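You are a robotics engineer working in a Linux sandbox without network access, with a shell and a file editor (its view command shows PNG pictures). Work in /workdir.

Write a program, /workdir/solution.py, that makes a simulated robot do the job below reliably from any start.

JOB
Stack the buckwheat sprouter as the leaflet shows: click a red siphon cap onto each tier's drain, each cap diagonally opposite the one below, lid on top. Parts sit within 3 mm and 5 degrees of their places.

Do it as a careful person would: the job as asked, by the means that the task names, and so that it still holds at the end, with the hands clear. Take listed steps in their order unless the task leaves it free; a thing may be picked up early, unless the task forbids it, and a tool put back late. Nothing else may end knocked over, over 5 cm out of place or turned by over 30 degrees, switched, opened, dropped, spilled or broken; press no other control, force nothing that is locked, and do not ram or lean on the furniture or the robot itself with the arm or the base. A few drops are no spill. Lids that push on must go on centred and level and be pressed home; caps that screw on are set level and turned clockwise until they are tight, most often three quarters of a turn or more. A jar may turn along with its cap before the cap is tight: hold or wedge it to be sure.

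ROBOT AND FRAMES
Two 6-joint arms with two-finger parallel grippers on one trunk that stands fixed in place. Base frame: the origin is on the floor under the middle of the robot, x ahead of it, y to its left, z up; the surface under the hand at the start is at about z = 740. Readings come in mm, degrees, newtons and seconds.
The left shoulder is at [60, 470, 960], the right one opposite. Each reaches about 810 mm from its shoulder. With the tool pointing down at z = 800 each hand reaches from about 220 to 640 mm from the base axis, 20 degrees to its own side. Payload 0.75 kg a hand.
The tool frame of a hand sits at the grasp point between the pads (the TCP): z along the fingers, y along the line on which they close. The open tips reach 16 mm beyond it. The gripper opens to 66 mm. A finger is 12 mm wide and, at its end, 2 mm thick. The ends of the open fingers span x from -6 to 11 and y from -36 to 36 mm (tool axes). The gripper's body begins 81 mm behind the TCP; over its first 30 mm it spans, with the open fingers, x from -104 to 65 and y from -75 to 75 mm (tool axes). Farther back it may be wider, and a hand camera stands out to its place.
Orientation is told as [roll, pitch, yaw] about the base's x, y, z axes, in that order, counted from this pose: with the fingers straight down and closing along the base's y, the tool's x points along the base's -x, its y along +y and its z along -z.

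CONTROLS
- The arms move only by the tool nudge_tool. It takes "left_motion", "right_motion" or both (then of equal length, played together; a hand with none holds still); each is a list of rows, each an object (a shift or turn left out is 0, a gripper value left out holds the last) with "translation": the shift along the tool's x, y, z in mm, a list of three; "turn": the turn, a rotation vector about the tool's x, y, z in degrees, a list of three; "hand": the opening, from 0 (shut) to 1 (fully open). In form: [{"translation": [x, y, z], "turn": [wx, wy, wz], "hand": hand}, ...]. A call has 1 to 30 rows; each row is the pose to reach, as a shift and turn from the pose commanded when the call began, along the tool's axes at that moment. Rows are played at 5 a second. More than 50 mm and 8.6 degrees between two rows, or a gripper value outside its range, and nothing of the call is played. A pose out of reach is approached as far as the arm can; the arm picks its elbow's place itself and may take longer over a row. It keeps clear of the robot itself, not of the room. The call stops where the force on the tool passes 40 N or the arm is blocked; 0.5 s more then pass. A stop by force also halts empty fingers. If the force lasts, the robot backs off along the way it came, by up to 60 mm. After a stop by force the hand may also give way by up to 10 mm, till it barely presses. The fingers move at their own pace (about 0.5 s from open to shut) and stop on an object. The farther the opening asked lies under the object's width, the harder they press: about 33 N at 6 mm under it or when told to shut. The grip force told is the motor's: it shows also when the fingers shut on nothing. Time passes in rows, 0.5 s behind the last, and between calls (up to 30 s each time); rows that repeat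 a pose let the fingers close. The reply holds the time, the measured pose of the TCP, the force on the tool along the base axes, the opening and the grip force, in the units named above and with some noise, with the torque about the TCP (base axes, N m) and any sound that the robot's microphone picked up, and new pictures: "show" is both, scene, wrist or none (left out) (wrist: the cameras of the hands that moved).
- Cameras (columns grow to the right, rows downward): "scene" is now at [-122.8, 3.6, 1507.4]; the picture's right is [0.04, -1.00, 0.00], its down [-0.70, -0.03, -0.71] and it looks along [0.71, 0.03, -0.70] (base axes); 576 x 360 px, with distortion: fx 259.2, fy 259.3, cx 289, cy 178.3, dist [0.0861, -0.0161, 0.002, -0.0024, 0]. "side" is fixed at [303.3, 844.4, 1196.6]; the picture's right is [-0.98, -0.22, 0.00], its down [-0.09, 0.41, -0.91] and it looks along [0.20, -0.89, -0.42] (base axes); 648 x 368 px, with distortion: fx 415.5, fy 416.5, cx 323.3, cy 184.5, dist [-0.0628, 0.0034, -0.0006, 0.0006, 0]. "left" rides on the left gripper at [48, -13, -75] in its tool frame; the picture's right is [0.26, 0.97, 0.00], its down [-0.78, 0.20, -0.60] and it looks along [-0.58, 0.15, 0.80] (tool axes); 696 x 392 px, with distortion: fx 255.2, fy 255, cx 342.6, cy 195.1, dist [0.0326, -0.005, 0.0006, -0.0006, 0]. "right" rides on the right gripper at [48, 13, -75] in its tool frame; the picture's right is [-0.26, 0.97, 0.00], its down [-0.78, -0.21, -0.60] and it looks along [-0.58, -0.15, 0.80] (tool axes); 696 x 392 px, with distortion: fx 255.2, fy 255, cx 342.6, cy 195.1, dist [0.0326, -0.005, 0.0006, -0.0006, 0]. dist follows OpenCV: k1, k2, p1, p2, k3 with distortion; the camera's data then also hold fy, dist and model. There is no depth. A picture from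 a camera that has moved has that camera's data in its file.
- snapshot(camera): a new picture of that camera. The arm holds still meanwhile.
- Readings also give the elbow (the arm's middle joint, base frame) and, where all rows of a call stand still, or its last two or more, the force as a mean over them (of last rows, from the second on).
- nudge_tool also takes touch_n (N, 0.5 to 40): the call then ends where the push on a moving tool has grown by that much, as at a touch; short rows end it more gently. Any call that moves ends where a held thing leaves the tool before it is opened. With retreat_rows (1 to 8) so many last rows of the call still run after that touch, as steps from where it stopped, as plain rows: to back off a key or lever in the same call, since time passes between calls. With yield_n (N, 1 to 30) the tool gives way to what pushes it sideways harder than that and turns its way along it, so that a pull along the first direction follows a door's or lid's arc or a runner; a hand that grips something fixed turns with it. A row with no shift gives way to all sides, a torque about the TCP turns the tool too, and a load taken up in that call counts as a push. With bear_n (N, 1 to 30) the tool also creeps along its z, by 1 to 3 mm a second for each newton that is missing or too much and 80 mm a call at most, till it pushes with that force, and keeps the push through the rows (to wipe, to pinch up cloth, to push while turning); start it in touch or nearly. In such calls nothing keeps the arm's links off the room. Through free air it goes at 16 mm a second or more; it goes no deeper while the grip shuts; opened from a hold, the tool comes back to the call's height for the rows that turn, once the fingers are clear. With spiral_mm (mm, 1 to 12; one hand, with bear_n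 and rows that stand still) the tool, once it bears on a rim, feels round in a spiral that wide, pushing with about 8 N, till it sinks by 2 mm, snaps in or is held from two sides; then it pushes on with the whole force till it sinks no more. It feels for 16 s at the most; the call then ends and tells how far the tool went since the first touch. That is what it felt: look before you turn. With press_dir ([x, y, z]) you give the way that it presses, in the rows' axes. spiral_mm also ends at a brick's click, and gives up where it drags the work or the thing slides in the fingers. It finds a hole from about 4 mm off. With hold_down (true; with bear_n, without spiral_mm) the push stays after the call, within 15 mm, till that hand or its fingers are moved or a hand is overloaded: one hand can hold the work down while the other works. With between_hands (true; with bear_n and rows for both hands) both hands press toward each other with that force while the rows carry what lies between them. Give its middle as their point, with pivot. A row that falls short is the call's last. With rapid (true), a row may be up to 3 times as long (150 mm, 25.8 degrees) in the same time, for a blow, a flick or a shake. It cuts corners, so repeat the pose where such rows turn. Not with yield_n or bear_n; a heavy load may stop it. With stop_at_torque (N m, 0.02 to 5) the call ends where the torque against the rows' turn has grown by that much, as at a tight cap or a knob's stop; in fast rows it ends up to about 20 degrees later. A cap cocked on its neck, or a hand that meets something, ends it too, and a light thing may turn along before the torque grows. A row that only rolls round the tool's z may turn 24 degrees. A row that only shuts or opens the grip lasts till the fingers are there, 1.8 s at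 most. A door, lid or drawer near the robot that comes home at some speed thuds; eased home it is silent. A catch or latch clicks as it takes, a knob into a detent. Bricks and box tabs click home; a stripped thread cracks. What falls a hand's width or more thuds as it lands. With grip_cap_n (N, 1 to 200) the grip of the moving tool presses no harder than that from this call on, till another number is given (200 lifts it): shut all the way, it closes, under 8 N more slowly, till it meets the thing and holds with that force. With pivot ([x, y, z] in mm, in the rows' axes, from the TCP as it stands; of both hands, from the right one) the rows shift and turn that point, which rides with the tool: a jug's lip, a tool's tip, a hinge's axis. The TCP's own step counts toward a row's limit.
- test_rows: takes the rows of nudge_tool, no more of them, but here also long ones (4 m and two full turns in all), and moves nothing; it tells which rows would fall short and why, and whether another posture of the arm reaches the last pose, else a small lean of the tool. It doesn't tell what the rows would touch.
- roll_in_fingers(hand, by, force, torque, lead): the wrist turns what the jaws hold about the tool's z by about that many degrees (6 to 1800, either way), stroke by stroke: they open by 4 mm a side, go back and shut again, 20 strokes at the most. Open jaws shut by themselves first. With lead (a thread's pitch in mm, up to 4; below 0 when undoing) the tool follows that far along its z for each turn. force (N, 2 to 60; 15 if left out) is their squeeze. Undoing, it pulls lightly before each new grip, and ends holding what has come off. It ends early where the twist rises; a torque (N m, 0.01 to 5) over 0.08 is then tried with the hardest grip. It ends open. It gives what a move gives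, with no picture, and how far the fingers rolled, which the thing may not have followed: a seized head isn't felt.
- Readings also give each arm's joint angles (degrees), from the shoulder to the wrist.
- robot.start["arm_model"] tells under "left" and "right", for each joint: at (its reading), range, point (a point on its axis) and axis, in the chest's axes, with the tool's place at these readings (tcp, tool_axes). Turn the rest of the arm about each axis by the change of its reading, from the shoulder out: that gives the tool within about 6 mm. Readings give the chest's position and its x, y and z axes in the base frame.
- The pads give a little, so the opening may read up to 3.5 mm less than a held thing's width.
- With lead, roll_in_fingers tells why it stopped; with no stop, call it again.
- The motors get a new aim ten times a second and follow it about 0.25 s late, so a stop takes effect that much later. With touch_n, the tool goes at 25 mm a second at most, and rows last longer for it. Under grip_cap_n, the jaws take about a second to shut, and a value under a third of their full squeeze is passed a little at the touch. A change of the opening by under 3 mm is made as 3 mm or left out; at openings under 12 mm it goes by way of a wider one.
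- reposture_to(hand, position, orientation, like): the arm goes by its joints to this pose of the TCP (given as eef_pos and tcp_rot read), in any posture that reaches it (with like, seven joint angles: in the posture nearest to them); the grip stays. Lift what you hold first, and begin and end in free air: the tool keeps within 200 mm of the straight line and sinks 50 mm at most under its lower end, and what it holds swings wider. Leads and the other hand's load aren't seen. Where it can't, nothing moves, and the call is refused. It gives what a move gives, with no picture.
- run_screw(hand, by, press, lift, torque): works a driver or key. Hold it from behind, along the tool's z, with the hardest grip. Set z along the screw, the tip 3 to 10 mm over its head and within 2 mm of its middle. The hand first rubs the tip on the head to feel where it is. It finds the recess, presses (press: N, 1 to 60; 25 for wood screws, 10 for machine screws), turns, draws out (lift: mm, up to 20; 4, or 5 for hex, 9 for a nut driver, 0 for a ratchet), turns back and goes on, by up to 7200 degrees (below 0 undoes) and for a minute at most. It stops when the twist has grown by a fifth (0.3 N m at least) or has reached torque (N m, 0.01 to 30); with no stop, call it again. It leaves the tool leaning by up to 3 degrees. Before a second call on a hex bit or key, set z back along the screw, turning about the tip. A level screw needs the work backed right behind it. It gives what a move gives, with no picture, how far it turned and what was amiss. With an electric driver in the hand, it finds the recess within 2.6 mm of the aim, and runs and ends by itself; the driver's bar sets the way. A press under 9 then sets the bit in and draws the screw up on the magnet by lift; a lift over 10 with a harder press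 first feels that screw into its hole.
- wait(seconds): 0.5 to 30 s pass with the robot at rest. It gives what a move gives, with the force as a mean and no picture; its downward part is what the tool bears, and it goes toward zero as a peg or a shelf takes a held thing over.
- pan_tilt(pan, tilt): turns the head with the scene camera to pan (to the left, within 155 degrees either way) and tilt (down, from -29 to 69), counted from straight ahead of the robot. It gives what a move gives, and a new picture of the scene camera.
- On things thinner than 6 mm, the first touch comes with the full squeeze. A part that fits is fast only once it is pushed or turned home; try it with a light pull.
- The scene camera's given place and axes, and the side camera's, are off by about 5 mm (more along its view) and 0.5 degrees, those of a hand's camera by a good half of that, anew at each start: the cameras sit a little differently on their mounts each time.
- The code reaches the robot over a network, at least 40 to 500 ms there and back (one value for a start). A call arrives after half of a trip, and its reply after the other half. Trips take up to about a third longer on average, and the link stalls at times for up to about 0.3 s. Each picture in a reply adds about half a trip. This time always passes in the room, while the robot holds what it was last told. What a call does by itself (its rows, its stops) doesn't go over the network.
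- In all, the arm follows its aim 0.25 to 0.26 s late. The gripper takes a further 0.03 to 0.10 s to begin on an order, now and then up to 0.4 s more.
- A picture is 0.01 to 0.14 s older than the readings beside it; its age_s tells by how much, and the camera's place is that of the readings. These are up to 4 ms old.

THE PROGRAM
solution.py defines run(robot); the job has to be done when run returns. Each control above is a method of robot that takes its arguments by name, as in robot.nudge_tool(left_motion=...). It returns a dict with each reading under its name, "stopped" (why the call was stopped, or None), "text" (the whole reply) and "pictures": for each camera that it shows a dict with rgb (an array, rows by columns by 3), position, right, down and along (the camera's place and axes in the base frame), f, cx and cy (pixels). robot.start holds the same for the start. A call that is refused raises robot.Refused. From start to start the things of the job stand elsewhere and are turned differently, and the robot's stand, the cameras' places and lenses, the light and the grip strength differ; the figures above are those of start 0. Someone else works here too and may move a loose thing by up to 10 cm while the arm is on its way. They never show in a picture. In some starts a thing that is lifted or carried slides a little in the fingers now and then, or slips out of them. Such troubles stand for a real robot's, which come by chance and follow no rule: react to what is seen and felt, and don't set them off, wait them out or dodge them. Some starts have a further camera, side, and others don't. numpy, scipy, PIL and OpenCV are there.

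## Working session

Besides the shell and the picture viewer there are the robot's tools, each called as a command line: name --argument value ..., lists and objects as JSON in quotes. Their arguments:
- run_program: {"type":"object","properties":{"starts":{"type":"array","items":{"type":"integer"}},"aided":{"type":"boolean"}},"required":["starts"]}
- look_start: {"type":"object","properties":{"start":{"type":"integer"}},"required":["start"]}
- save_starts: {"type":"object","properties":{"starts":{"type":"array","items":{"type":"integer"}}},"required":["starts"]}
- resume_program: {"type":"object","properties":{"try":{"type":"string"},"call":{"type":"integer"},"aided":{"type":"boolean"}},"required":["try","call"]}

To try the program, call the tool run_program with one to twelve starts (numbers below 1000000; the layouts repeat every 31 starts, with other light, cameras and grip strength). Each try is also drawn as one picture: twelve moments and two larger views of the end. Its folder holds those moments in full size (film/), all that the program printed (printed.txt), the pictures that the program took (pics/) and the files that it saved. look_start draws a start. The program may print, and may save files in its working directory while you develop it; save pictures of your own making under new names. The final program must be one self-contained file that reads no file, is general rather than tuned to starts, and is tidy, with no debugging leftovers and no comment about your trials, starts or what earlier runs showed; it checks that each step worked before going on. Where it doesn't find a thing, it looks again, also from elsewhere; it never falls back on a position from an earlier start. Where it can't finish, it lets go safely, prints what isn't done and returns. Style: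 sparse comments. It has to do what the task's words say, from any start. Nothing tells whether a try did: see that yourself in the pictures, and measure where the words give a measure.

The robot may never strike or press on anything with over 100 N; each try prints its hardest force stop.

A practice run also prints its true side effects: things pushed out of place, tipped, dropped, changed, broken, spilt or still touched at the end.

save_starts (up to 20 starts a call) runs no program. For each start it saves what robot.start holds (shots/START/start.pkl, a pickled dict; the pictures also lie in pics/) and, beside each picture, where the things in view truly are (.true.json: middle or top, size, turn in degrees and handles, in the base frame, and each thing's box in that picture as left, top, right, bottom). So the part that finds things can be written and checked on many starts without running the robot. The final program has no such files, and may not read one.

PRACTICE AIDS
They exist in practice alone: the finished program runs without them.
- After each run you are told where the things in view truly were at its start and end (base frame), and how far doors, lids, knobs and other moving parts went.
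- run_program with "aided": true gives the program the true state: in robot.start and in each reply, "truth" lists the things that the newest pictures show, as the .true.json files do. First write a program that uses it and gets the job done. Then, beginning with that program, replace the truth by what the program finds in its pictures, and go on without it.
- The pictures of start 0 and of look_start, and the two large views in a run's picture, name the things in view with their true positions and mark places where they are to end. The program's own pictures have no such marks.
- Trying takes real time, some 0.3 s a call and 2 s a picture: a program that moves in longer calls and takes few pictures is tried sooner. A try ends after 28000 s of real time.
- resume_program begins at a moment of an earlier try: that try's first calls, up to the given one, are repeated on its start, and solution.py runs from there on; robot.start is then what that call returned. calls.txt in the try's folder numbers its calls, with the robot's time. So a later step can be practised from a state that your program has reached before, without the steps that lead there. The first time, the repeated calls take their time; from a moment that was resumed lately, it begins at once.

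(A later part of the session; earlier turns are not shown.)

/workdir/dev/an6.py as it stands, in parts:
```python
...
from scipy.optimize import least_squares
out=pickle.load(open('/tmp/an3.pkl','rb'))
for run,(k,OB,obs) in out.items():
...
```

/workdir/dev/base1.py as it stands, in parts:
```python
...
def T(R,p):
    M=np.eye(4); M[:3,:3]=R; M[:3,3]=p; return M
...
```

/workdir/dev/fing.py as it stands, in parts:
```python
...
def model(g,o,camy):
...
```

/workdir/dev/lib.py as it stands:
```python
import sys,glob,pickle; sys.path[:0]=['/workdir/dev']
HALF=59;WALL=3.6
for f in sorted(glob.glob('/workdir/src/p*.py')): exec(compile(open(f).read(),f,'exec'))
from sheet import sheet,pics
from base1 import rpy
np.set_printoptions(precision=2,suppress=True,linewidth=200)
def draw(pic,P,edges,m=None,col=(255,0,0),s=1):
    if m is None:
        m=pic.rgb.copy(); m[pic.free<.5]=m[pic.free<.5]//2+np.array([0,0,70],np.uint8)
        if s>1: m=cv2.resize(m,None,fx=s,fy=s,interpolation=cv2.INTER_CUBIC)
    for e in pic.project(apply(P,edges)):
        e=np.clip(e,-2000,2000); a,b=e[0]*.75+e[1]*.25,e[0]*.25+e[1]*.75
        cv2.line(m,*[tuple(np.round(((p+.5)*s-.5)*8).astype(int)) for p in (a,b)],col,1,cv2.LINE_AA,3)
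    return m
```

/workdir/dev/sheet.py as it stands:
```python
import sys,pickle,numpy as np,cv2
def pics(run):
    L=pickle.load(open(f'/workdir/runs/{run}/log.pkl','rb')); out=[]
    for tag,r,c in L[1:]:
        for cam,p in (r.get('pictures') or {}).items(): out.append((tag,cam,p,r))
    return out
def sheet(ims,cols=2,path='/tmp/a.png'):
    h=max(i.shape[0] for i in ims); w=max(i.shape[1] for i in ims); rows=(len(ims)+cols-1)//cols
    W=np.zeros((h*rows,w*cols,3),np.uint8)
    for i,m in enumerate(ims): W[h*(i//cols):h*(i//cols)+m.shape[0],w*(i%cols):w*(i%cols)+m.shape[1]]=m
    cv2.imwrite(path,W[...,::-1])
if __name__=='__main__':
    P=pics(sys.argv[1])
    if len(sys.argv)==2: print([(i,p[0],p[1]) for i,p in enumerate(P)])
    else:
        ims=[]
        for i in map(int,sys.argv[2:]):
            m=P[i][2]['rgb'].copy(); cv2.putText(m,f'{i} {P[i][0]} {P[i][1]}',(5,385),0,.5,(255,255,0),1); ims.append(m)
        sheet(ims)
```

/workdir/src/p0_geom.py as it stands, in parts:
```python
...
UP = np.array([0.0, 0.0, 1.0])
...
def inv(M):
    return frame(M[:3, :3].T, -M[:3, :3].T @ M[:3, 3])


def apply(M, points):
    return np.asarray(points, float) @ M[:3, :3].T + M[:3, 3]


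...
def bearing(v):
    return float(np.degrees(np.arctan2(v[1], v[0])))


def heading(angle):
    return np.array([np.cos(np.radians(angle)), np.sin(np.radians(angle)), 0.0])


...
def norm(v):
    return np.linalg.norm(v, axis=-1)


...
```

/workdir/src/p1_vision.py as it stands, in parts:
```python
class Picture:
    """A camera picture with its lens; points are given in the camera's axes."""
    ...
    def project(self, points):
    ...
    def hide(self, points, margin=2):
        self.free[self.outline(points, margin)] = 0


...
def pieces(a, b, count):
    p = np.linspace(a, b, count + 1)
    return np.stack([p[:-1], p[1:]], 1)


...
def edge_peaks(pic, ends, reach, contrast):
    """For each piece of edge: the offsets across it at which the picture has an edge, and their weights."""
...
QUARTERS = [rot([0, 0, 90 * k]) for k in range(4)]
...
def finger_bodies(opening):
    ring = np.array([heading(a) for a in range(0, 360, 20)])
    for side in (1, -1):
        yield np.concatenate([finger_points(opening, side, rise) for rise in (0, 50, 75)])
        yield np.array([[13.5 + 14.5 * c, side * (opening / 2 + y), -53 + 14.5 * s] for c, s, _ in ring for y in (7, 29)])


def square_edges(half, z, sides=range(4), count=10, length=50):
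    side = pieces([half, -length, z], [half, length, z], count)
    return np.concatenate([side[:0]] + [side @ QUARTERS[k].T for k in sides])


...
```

```bash
cd /workdir/dev
cat >> ../src/p1_vision.py <<'E'


def cylinder_edges(eye, radius, height, chamfer=0.0):
    """Outline of an upright cylinder; its origin is the middle of its top."""
    def ring(angles, r, z):
        return np.array([heading(bearing(eye) + a) * r + z * UP for a in angles])

    grazing = np.degrees(np.arccos(min(1.0, radius / max(norm(eye[:2]), 1e-6))))
    foot = ring(np.linspace(-grazing, grazing, 9), radius, -height)
    top = ring(np.linspace(grazing, 360 - grazing, 9), radius - chamfer / 2, -chamfer / 2)
    left, right = ring([-grazing, grazing], radius, -chamfer)
    return np.concatenate([np.stack([foot[:-1], foot[1:]], 1), pieces(foot[-1], right, 3),
                           np.stack([top[:-1], top[1:]], 1), pieces(left, foot[0], 3)])
E
cat > an7.py <<'E'
from lib import *
from scipy.optimize import least_squares
out=pickle.load(open('/tmp/an3.pkl','rb')); V=[]
for run,(k,OB,obs) in out.items():
    P=[p for p in pics(run) if p[0] in OB]
    for p,o in zip(P,obs):
        if p[0]!='basin':
            pic=Picture(p[2])
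            for b in finger_bodies(66): pic.hide(apply(inv(o[2]),b))
            V.append((pic,o[3]))
def solve(V,model,g,contrast,reaches):
    g=np.array(g,float)
    for reach in reaches:
        A=0;b=0;R=[]
        for pic,P in V:
            eye=inv(P)[:3,3]; f=lambda g:pic.project(apply(P,model(g,eye))); e=f(g)
            n,where,w,free=edge_peaks(pic,e,reach,contrast); near=w*np.exp(-.5*(where/(reach/2))**2); j=near.argmax(1); I=np.arange(len(e))
            J=np.array([((f(u)-e).mean(1)*n).sum(1)/1e-3 for u in g+1e-3*np.eye(len(g))]).T; ww=near[I,j]
            A=A+J.T@(J*ww[:,None]); b=b+J.T@(ww*where[I,j]); R+=list(ww)
        g+=np.linalg.solve(A+.1*np.eye(len(g)),b)
    print(g,np.mean(R),np.sqrt(np.diag(np.linalg.inv(A)))*.4); return g
md=lambda g,e:cylinder_edges(e-g[:3],g[3],g[4])+g[:3]
g=solve(V,md,[32,32,-18,3.5,12],green_inside,[6,6,4,4,3,3,2,2])
for z0 in(-28,-31,-34): solve(V,lambda g,e:square_edges(55.3,g[0],[k for k in range(4) if QUARTERS[k][:,0]@e<30]),[z0],lambda s:np.abs(s.mean(-1)),[3,3,2,2,2])
ims=[]
for pic,P in V[::3]:
    m=draw(pic,P,md(g,inv(P)[:3,3]),s=5); c=(pic.project(apply(P,g[:3]-[0,0,5]))*5).astype(int); ims.append(m[max(0,c[1]-100):c[1]+100,c[0]-100:c[0]+100])
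sheet(ims,6)
E
python3 an7.py
```

```text
[ 29.7   29.72 -18.49   3.32   8.23] 0.5784961683936135 [0.02 0.02 0.07 0.02 0.13]
[-29.19] 0.567449176758266 [0.04]
[-29.2] 0.5670971310532503 [0.04]
[-29.72] 0.45501103195030695 [0.04]
```

View /tmp/a.png

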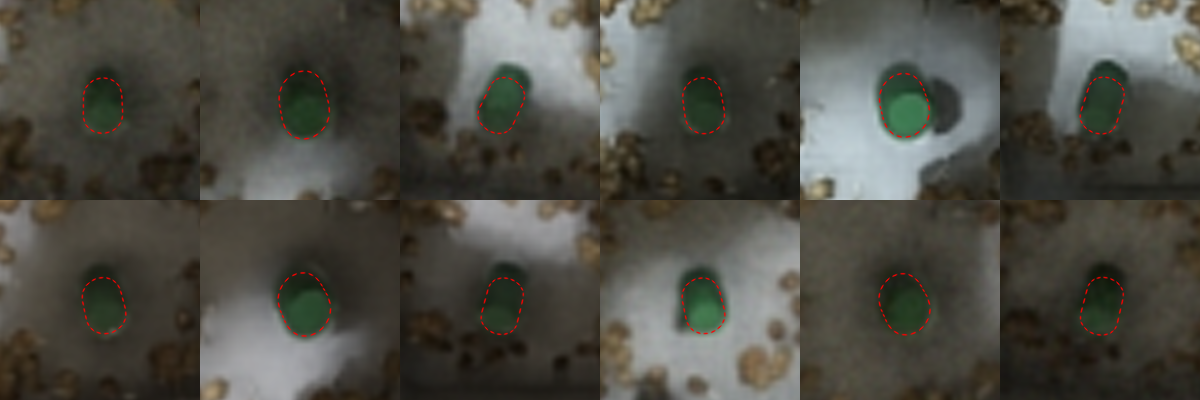

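```bash
cd /workdir; ls -la . src dev runs; cat src/p0_geom.py src/p1_vision.py src/p2_arm.py
```

```text
.:
total 48
drwxr-xr-x  8 agent agent 4096 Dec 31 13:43 .
drwxr-xr-x 22 root  root  4096 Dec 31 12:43 ..
drwxr-xr-x  2 agent agent 4096 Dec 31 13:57 dev
drwxr-xr-x  2 agent agent 4096 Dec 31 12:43 pics
drwxr-xr-x 15 agent agent 4096 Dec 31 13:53 runs
drwxr-xr-x 33 agent agent 4096 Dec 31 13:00 shots
-rw-r--r--  1 agent agent 7277 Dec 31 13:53 solution.py
drwxr-xr-x  2 agent agent 4096 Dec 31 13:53 src
drwxr-xr-x  3 agent agent 4096 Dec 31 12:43 start0
-rw-r--r--  1 agent agent  713 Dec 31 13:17 tab.py

dev:
total 68
drwxr-xr-x 2 agent agent 4096 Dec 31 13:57 .
drwxr-xr-x 8 agent agent 4096 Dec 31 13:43 ..
-rw-r--r-- 1 agent agent 1054 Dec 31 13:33 an1.py
-rw-r--r-- 1 agent agent  528 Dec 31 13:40 an2.py
-rw-r--r-- 1 agent agent 1679 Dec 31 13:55 an3.py
-rw-r--r-- 1 agent agent 1491 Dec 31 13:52 an4.py
-rw-r--r-- 1 agent agent  708 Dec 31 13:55 an5.py
-rw-r--r-- 1 agent agent  766 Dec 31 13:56 an6.py
-rw-r--r-- 1 agent agent 1504 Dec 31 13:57 an7.py
-rw-r--r-- 1 agent agent 1750 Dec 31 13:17 base0.py
-rw-r--r-- 1 agent agent 3212 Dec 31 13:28 base1.py
-rw-r--r-- 1 agent agent  924 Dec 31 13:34 base2.py
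-rw-r--r-- 1 agent agent 2585 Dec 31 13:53 base3.py
-rw-r--r-- 1 agent agent 3026 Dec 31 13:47 fing.py
-rw-r--r-- 1 agent agent  733 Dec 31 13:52 lib.py
-rw-r--r-- 1 agent agent  886 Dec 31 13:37 sheet.py
-rw-r--r-- 1 agent agent 2359 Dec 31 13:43 vis0.py

runs:
total 60
drwxr-xr-x 15 agent agent 4096 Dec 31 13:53 .
drwxr-xr-x  8 agent agent 4096 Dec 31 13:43 ..
drwxr-xr-x  3 agent agent 4096 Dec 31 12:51 002_start1
drwxr-xr-x  4 agent agent 4096 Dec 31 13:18 004_start0
drwxr-xr-x  4 agent agent 4096 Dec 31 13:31 005_start0
drwxr-xr-x  4 agent agent 4096 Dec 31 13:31 005_start1
drwxr-xr-x  4 agent agent 4096 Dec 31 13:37 006_start0
drwxr-xr-x  4 agent agent 4096 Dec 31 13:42 007_start0
drwxr-xr-x  4 agent agent 4096 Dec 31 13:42 007_start11
drwxr-xr-x  4 agent agent 4096 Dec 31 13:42 007_start30
drwxr-xr-x  4 agent agent 4096 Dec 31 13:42 007_start7
drwxr-xr-x  4 agent agent 4096 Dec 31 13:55 008_start0
drwxr-xr-x  4 agent agent 4096 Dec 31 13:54 008_start14
drwxr-xr-x  4 agent agent 4096 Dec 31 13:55 008_start2
drwxr-xr-x  4 agent agent 4096 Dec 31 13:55 008_start23

src:
total 28
drwxr-xr-x 2 agent agent 4096 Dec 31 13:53 .
drwxr-xr-x 8 agent agent 4096 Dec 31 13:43 ..
-rw-r--r-- 1 agent agent 1213 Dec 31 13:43 p0_geom.py
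-rw-r--r-- 1 agent agent 9159 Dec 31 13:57 p1_vision.py
-rw-r--r-- 1 agent agent 1608 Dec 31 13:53 p2_arm.py
import cv2
import numpy as np
from scipy.spatial.transform import Rotation

DOWN = np.diag([-1.0, 1.0, -1.0])
UP = np.array([0.0, 0.0, 1.0])


def rot(vector):
    return Rotation.from_rotvec(vector, degrees=True).as_matrix()


def rotvec(matrix):
    return Rotation.from_matrix(matrix).as_rotvec(degrees=True)


def frame(R=np.eye(3), p=(0, 0, 0)):
    M = np.eye(4)
    M[:3, :3], M[:3, 3] = R, p
    return M


def inv(M):
    return frame(M[:3, :3].T, -M[:3, :3].T @ M[:3, 3])


def apply(M, points):
    return np.asarray(points, float) @ M[:3, :3].T + M[:3, 3]


def step_of(six):
    return frame(rot(six[3:]), six[:3])


def six_of(M):
    return np.r_[M[:3, 3], rotvec(M[:3, :3])]


def flat(x, y, z, yaw=0.0):
    return frame(rot([0, 0, yaw]), (x, y, z))


def shifted(M, by):
    return frame(M[:3, :3], M[:3, 3] + by)


def bearing(v):
    return float(np.degrees(np.arctan2(v[1], v[0])))


def heading(angle):
    return np.array([np.cos(np.radians(angle)), np.sin(np.radians(angle)), 0.0])


def wrap(angle, period=360.0):
    return (angle + period / 2) % period - period / 2


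def norm(v):
    return np.linalg.norm(v, axis=-1)


def unit(v):
    return v / np.maximum(norm(v), 1e-9)[..., None]


class Picture:
    """A camera picture with its lens; points are given in the camera's axes."""

    def __init__(self, data):
        self.rgb = np.ascontiguousarray(data["rgb"], np.uint8)
        self.focal = np.array([data["f"], data.get("fy", data["f"])])
        self.centre = np.array([data["cx"], data["cy"]])
        self.dist = np.array(data.get("dist", np.zeros(5)), float)
        axes = np.array([data["right"], data["down"], data["along"]]).T
        self.pose = frame(Rotation.from_matrix(axes).as_matrix(), data["position"])
        self.smooth = cv2.GaussianBlur(self.rgb.astype(np.float32), (0, 0), 0.6)
        self.free = np.ones(self.rgb.shape[:2], np.float32)

    def project(self, points):
        z = np.maximum(points[..., 2], 5.0)
        x, y = points[..., 0] / z, points[..., 1] / z
        k1, k2, p1, p2, k3 = self.dist
        r = np.minimum(x * x + y * y, 3.0)
        radial = 1 + r * (k1 + r * (k2 + r * k3))
        u = x * radial + 2 * p1 * x * y + p2 * (r + 2 * x * x)
        v = y * radial + 2 * p2 * x * y + p1 * (r + 2 * y * y)
        return np.stack([u, v], -1) * self.focal + self.centre

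    def rays(self, pixels):
        p = (np.reshape(pixels, (-1, 1, 2)) - self.centre) / self.focal
        p = cv2.undistortPoints(p, np.eye(3), self.dist)[:, 0]
        return np.c_[p, np.ones(len(p))]

    def outline(self, points, margin=0):
        mask = np.zeros(self.free.shape, np.uint8)
        hull = cv2.convexHull(np.round(np.clip(self.project(points), -4000, 4000)).astype(np.int32))
        cv2.fillPoly(mask, [hull], 1)
        if margin:
            cv2.polylines(mask, [hull], True, 1, 2 * margin + 1)
        return mask > 0

    def hide(self, points, margin=2):
        self.free[self.outline(points, margin)] = 0


def sample(image, pixels):
    p = np.ascontiguousarray(pixels, np.float32).reshape(len(pixels), -1, 2)
    return cv2.remap(image, p, None, cv2.INTER_LINEAR).reshape(pixels.shape[:-1] + image.shape[2:])


def pieces(a, b, count):
    p = np.linspace(a, b, count + 1)
    return np.stack([p[:-1], p[1:]], 1)


def dark_inside(slope):
    return -slope.mean(-1)


def white_inside(slope):
    s = slope @ [0.5, 0.1, 0.4]
    return np.maximum(s, -0.25 * s)


def green_inside(slope):
    s = slope @ [-0.8, 1.5, -0.7]
    return np.maximum(s, -0.25 * s)


def red_inside(slope):
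    return slope @ [0.8, -0.6, -0.4]


def edge_peaks(pic, ends, reach, contrast):
    """For each piece of edge: the offsets across it at which the picture has an edge, and their weights."""
    along = ends[:, 1] - ends[:, 0]
    normal = unit(along[:, ::-1] * [1, -1])
    taps = ends[:, :1] + along[:, None] * np.linspace(0.05, 0.95, 9)[:, None]
    offsets = np.arange(-reach - 1, reach + 1.25, 0.5)
    pixels = taps[:, None] + normal[:, None, None] * offsets[:, None, None]
    values = sample(pic.smooth, pixels).mean(2)
    free = sample(pic.free, pixels[:, :, ::4]).min(2) > 0.99
    free = free[:, :-4] & free[:, 4:]
    s = contrast(values[:, 2:] - values[:, :-2])
    a, b, c = s[:, :-2], s[:, 1:-1], s[:, 2:]
    over = np.maximum(b / (values[:, 2:-2].mean(-1) + 25) - 0.012, 0)
    weight = ((b > a) & (b >= c) & free) * over / (over + 0.03)
    where = offsets[2:-2] + 0.25 * np.clip((a - c) / np.minimum(a - 2 * b + c, -1e-6), -1, 1)
    return normal, where, weight, free


class Fit:
    def __init__(self, pose, info, support, seen, score):
        self.pose, self.info, self.support, self.seen, self.score = pose, info, support, seen, score


def fit_edges(pic, model, pose, spread, reach, contrast):
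    """Fits a model's edges to the picture. pose is the guess in camera axes, and the columns of
    spread are its likely errors as steps in the model's axes."""
    def linearise(P, width):
        edges = model(inv(P)[:3, 3])
        ends = pic.project(apply(P, edges))
        normal, where, weight, free = edge_peaks(pic, ends, width, contrast)
        mid = edges.mean(1)
        moved = pic.project(np.array([apply(P @ s, mid) for s in TINY_STEPS])) - pic.project(apply(P, mid))
        return (moved * normal).sum(-1).T / 1e-3, where, weight, free

    def search(x, width, count):
        J, _, weight, free = linearise(pose @ step_of(spread @ x), width)
        J = J @ spread
        rng = np.random.default_rng(0)
        size = spread.shape[1]
        used = J[free.any(1)]
        metric = used.T @ used / max(len(used), 1)

        def jitter(pixels, n):
            shape = np.linalg.cholesky(np.linalg.inv(metric / pixels ** 2 + np.eye(size)))
            return rng.normal(size=(n, size)) @ shape.T

        def score(X):
            index = np.clip(np.rint(2 * (X @ J.T + width)).astype(int), 0, table.shape[1] - 1)
            return table[np.arange(len(J)), index].sum(1) - 0.3 * ((X + x) ** 2).sum(1)

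        X = jitter(width / 2, 10 * count)
        X[0] = 0
        for blur, keep in ((5, count), (2.5, count // 2), (1.2, count // 4)):
            table = 0.3 * ~free
            for shift in range(-int(4 * blur), int(4 * blur) + 1):
                table = np.maximum(table, np.roll(weight, shift, 1) * np.exp(-0.125 * (shift / blur) ** 2))
            table[:, [0, -1]] = 0
            s = score(X)
            best = np.argsort(-s)[:keep]
            X, s = X[best], s[best]
            for k in range(30):
                Y = X + jitter(blur * (0.8, 0.4, 0.2)[k % 3], len(X))
                t = score(Y)
                X[t > s], s = Y[t > s], np.maximum(s, t)
        found = []
        for d in X[np.argsort(-s)]:
            if all((d - e) @ metric @ (d - e) > 2 for e in found):
                found.append(d)
        return [x + d for d in found]

    def polish(x):
        for soft in (1.5, 1.0, 0.7, 0.7):
            J, where, weight, free = linearise(pose @ step_of(spread @ x), 3)
            A, d = J @ spread, np.zeros(len(x))
            rows = np.arange(len(J))
            for _ in range(3):
                near = weight * np.exp(-0.5 * ((where - (A @ d)[:, None]) / soft) ** 2)
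                pick = near.argmax(1)
                w = near[rows, pick]
                d = np.linalg.solve(A.T @ (A * w[:, None]) + np.eye(len(x)), A.T @ (w * where[rows, pick]) - x)
            x = x + d
        seen = free[:, free.shape[1] // 2]
        return Fit(pose @ step_of(spread @ x), J.T @ (J * w[:, None]), w[seen].sum() / max(seen.sum(), 1),
                   seen.mean(), w[seen].sum() + 0.3 * (~seen).sum() - 0.2 * len(w) - 0.3 * x @ x)

    starts = search(np.zeros(spread.shape[1]), reach, 200)
    if reach > 12:
        starts = [y for x in starts[:4] for y in search(x, 9, 60)[:2]]
    return max((polish(x) for x in starts[:8]), key=lambda fit: fit.score)


TINY_STEPS = [step_of(s) for s in 1e-3 * np.eye(6)]
QUARTERS = [rot([0, 0, 90 * k]) for k in range(4)]


def finger_points(opening, side, rise):
    """Corners of a finger's cross-section, rise mm above its tip, in tool axes."""
    y, z = opening / 2, 15.7 - rise
    outer, inner = y + 1.7 + 0.446 * rise, y + 0.101 * rise
    near, far = 8.37 + 0.197 * rise, -1.54 - 0.361 * rise
    return np.array([[near, outer, z], [near, inner, z], [far, inner, z], [far, outer, z]]) * [1, side, 1]


def finger_edges(opening):
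    edges = []
    for side in (1, -1):
        tip, low, middle, high = (finger_points(opening, side, rise) for rise in (0, 2, 26, 55))
        chain = [pieces(middle[0], low[0], 8), pieces(tip[1], tip[2], 5)[1:-1], pieces(low[2], high[2], 12)]
        edges.append(np.concatenate(chain)[:, ::side])
    return np.concatenate(edges)


def finger_bodies(opening):
    ring = np.array([heading(a) for a in range(0, 360, 20)])
    for side in (1, -1):
        yield np.concatenate([finger_points(opening, side, rise) for rise in (0, 50, 75)])
        yield np.array([[13.5 + 14.5 * c, side * (opening / 2 + y), -53 + 14.5 * s] for c, s, _ in ring for y in (7, 29)])


def square_edges(half, z, sides=range(4), count=10, length=50):
    side = pieces([half, -length, z], [half, length, z], count)
    return np.concatenate([side[:0]] + [side @ QUARTERS[k].T for k in sides])


def box_edges(eye, outside):
    """Edges of an open square box that show from eye; its origin is the middle of the rim."""
    facing = [k for k in range(4) if QUARTERS[k][:, 0] @ eye > HALF + 8]
    return np.concatenate([square_edges(HALF, 0), square_edges(HALF - WALL, 0)[:, ::-1],
                           square_edges(HALF, -outside, facing, 6)])


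def cylinder_edges(eye, radius, height, chamfer=0.0):
    """Outline of an upright cylinder; its origin is the middle of its top."""
    def ring(angles, r, z):
        return np.array([heading(bearing(eye) + a) * r + z * UP for a in angles])

    grazing = np.degrees(np.arccos(min(1.0, radius / max(norm(eye[:2]), 1e-6))))
    foot = ring(np.linspace(-grazing, grazing, 9), radius, -height)
    top = ring(np.linspace(grazing, 360 - grazing, 9), radius - chamfer / 2, -chamfer / 2)
    left, right = ring([-grazing, grazing], radius, -chamfer)
    return np.concatenate([np.stack([foot[:-1], foot[1:]], 1), pieces(foot[-1], right, 3),
                           np.stack([top[:-1], top[1:]], 1), pieces(left, foot[0], 3)])


class Chain:
    """The kinematics of one arm."""

    def __init__(self, start, name):
        model = start["arm_model"][name]
        chest = frame(np.array(start["chest axes"]).T, start["chest position"])
        self.used = [i for i, (low, high) in enumerate(model["range"]) if high > low]
        self.at = np.array(model["at"])[self.used]
        self.range = np.array(model["range"])[self.used]
        self.points = apply(chest, model["point"])[self.used]
        self.axes = unit(np.array(model["axis"])[self.used] @ chest[:3, :3].T)
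        axes = Rotation.from_matrix(chest[:3, :3] @ np.array(model["tool_axes"]).T).as_matrix()
        self.tool = frame(axes, apply(chest, model["tcp"]))

    def pose_and_jacobian(self, q):
        A, axes, points = np.eye(4), [], []
        for axis, point, R in zip(self.axes, self.points, rot(self.axes * (q - self.at)[:, None])):
            axes.append(A[:3, :3] @ axis)
            points.append(apply(A, point))
            A = A @ frame(R, point - R @ point)
        A = A @ self.tool
        return A, np.hstack([np.radians(np.cross(axes, A[:3, 3] - points)), axes]).T

    def pose(self, q):
        return self.pose_and_jacobian(q)[0]

    def solve(self, goal, q):
        for _ in range(40):
            A, J = self.pose_and_jacobian(q)
            error = np.r_[goal[:3, 3] - A[:3, 3], rotvec(goal[:3, :3] @ A[:3, :3].T)]
            if np.abs(error).max() < 2e-3:
                return q
            step = np.linalg.solve(J.T @ J + 1e-4 * np.eye(6), J.T @ error)
            q = q + step * min(1, 15 / np.abs(step).max())
        return None
```

```bash
cd /workdir; cat dev/lib.py dev/base3.py dev/sheet.py; cat dev/an7.py; sed -n '/^def run/,$p' solution.py
```

```text
import sys,glob,pickle; sys.path[:0]=['/workdir/dev']
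HALF=59;WALL=3.6
for f in sorted(glob.glob('/workdir/src/p*.py')): exec(compile(open(f).read(),f,'exec'))
from sheet import sheet,pics
from base1 import rpy
np.set_printoptions(precision=2,suppress=True,linewidth=200)
def draw(pic,P,edges,m=None,col=(255,0,0),s=1):
    if m is None:
        m=pic.rgb.copy(); m[pic.free<.5]=m[pic.free<.5]//2+np.array([0,0,70],np.uint8)
        if s>1: m=cv2.resize(m,None,fx=s,fy=s,interpolation=cv2.INTER_CUBIC)
    for e in pic.project(apply(P,edges)):
        e=np.clip(e,-2000,2000); a,b=e[0]*.75+e[1]*.25,e[0]*.25+e[1]*.75
        cv2.line(m,*[tuple(np.round(((p+.5)*s-.5)*8).astype(int)) for p in (a,b)],col,1,cv2.LINE_AA,3)
    return m
import pickle
MID=np.array([0,-1.3,-.32,0,0,0]); HALFL=np.array([.13,1.12,.45,.2,.22,.15])
def tool(yaw,tilt=0,spin=0): return rot([0,0,yaw])@rot([0,-tilt,0])@rot([0,0,spin])@DOWN
def split(R):
    z=-R[:,2]; ax=np.cross(UP,z); sw=unit(ax)*np.degrees(np.arctan2(norm(ax),z[2]))
    return sw,bearing(-(rot(sw).T@R)[:,0])
class Bot:
    def __init__(s,robot):
        s.r=robot; s.last=robot.start; s.log=[('start',robot.start,None)]
        s.k={h:Chain(robot.start,h) for h in('left','right')}; s.cmd={}
    def note(s,rep,tag):
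        s.last={**s.last,**rep}; s.log.append((tag,{**s.last,'pictures':rep.get('pictures')},{h:c.copy() for h,c in s.cmd.items()})); return rep
    def pose(s,h): return frame(Rotation.from_euler('xyz',s.last[h+'_tcp_rot'],degrees=True).as_matrix()@DOWN,s.last[h+'_eef_pos'])
    def q(s,h): return s.k[h].solve(s.pose(h),np.array(s.last[h+'_joint angles'])[s.k[h].used])
    def repo(s,h,p):
        s.cmd[h]=frame(DOWN,p); s.note(s.r.reposture_to(hand=h,position=p,orientation=[0,0,0]),'repo')
    def play(s,h,poses,hand=None,tag='play',**kw):
        Ci=inv(s.cmd[h]); rows=[]
        for P in poses:
            D=six_of(Ci@P); rows.append({'translation':D[:3].tolist(),'turn':D[3:].tolist(),**({} if hand is None else {'hand':hand})})
        rep=s.r.nudge_tool(**{h+'_motion':rows},**kw); s.cmd[h]=poses[-1].copy()
        if 'reach' in rep['text'] or rep['stopped']: print(rep['t'],rep['stopped'],[l for l in rep['text'].split('\n') if 'reach' in l])
        return s.note(rep,tag)
    def snap(s,c,tag='snap'): return s.note(s.r.snapshot(camera=c),tag)
    def save(s): pickle.dump(s.log,open('log.pkl','wb'))
    def goto(b,h,p,R=None,hand=None,step=30,astep=6,kind='arr',**kw):
        k=b.k[h]; C=b.pose(h); R=C[:3,:3] if R is None else R; p=np.array(p,float)
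        def vec(p,R):
            sw,y=split(R); hd=bearing(p-k.points[1]); return np.r_[p,sw,hd+wrap(y-hd)]
        a,c=vec(C[:3,3],C[:3,:3]),vec(p,R)
        n=int(max(1,np.ceil(norm((c-a)[:3])/step),np.ceil(norm((c-a)[3:])/astep)))
        q=b.q(h); P=[]
        for v in np.linspace(a,c,n+1)[1:]:
            q2=k.solve(frame(rot(v[3:6])@tool(v[6]),v[:3]),q)
            if q2 is None or q2[4]<12 or abs(q2[5])>172 or q2[2]<18: print('reach',p); return None
            P.append(k.pose(q2+MID+HALFL*np.clip((q2-q)/.03,-1,1))); dq=q2-q; q=q2
        while len(P)>27:
            b.play(h,P[:20],hand,tag='part'); P=P[20:]
        return b.play(h,P+[P[-1],P[-1],k.pose(q+MID)],hand,tag=(kind,h,q,dq),**kw)
    def grip(b,h,v,**kw): return b.play(h,[b.cmd[h]]*2,v,tag='grip',**kw)
import sys,pickle,numpy as np,cv2
def pics(run):
    L=pickle.load(open(f'/workdir/runs/{run}/log.pkl','rb')); out=[]
    for tag,r,c in L[1:]:
        for cam,p in (r.get('pictures') or {}).items(): out.append((tag,cam,p,r))
    return out
def sheet(ims,cols=2,path='/tmp/a.png'):
    h=max(i.shape[0] for i in ims); w=max(i.shape[1] for i in ims); rows=(len(ims)+cols-1)//cols
    W=np.zeros((h*rows,w*cols,3),np.uint8)
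    for i,m in enumerate(ims): W[h*(i//cols):h*(i//cols)+m.shape[0],w*(i%cols):w*(i%cols)+m.shape[1]]=m
    cv2.imwrite(path,W[...,::-1])
if __name__=='__main__':
    P=pics(sys.argv[1])
    if len(sys.argv)==2: print([(i,p[0],p[1]) for i,p in enumerate(P)])
    else:
        ims=[]
        for i in map(int,sys.argv[2:]):
            m=P[i][2]['rgb'].copy(); cv2.putText(m,f'{i} {P[i][0]} {P[i][1]}',(5,385),0,.5,(255,255,0),1); ims.append(m)
        sheet(ims)
from lib import *
from scipy.optimize import least_squares
out=pickle.load(open('/tmp/an3.pkl','rb')); V=[]
for run,(k,OB,obs) in out.items():
    P=[p for p in pics(run) if p[0] in OB]
    for p,o in zip(P,obs):
        if p[0]!='basin':
            pic=Picture(p[2])
            for b in finger_bodies(66): pic.hide(apply(inv(o[2]),b))
            V.append((pic,o[3]))
def solve(V,model,g,contrast,reaches):
    g=np.array(g,float)
    for reach in reaches:
        A=0;b=0;R=[]
        for pic,P in V:
            eye=inv(P)[:3,3]; f=lambda g:pic.project(apply(P,model(g,eye))); e=f(g)
            n,where,w,free=edge_peaks(pic,e,reach,contrast); near=w*np.exp(-.5*(where/(reach/2))**2); j=near.argmax(1); I=np.arange(len(e))
            J=np.array([((f(u)-e).mean(1)*n).sum(1)/1e-3 for u in g+1e-3*np.eye(len(g))]).T; ww=near[I,j]
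            A=A+J.T@(J*ww[:,None]); b=b+J.T@(ww*where[I,j]); R+=list(ww)
        g+=np.linalg.solve(A+.1*np.eye(len(g)),b)
    print(g,np.mean(R),np.sqrt(np.diag(np.linalg.inv(A)))*.4); return g
md=lambda g,e:cylinder_edges(e-g[:3],g[3],g[4])+g[:3]
g=solve(V,md,[32,32,-18,3.5,12],green_inside,[6,6,4,4,3,3,2,2])
for z0 in(-28,-31,-34): solve(V,lambda g,e:square_edges(55.3,g[0],[k for k in range(4) if QUARTERS[k][:,0]@e<30]),[z0],lambda s:np.abs(s.mean(-1)),[3,3,2,2,2])
ims=[]
for pic,P in V[::3]:
    m=draw(pic,P,md(g,inv(P)[:3,3]),s=5); c=(pic.project(apply(P,g[:3]-[0,0,5]))*5).astype(int); ims.append(m[max(0,c[1]-100):c[1]+100,c[0]-100:c[0]+100])
sheet(ims,6)
def run(robot):
    b=Bot(robot)
    th=robot.start['truth']
    get=lambda n:[np.array(t['centre']) for t in th if t['name']==n]
    tiers=get('sprouting tier'); caps=get('siphon cap'); lid=get('sprouter lid')[0]; basin=get('sprouter drip basin')[0]
    try:
        for h,sg in (('left',1),('right',-1)): b.repo(h,[300,sg*480,980])
        b.note(robot.pan_tilt(pan=0,tilt=50),'scene')
        for h,sg in (('left',1),('right',-1)):
            k=b.k[h]
            b.goto(h,[330,sg*100,860],tool(-sg*90),hand=1); b.snap(h,'f66')
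            def view(c,tilt,spin,d,tag,z=782):
                hd=bearing(c-k.points[1])
                R=tool(hd,tilt,spin); p=np.array([c[0],c[1],z])-R[:,2]*d+R[:,0]*25
                if b.goto(h,p,R): b.snap(h,tag)
            for tilt,spin,d in [(0,0,105),(0,0,140),(0,70,105),(0,-70,105),(0,-140,105),(25,0,115)]:
                view(tiers[0] if sg>0 else lid,tilt,spin,d,'tier0' if sg>0 else 'lid',782 if sg>0 else 760)
            for tilt,spin,d in [(12,0,110),(30,0,120),(25,60,120)]:
                view(tiers[1] if sg>0 else tiers[2],tilt,spin,d,'tier1' if sg>0 else 'tier2')
            view(caps[0] if sg>0 else caps[2],0,0,50,'cap')
            b.goto(h,b.pose(h)[:3,3]+[0,0,70])
            for tilt,spin,d in [(30,0,120),(45,0,140)]: view(basin,tilt,spin,d,'basin',776)
            R=tool(-sg*50)
            b.goto(h,[350,sg*40,850],R,hand=0)
            for i in range(3):
                for z in (810,810,810,810,805,800,795,790): b.goto(h,[350,sg*40,z],R,kind='fine')
            b.goto(h,[350,sg*40,768],R)
            q=k.solve(frame(R,[350,sg*40,756]),b.q(h))
            for a in (0,1,2,3,4,5,6,7,4,2,0,-3):
                b.play(h,[k.pose(q+MID+np.array([0,1+a,.3*a,0,0,0]))]*3,tag=('press',h,q,a))
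            b.goto(h,[350,sg*40,850],R)
            b.repo(h,[300,sg*480,980])
    finally:
        b.save()
```

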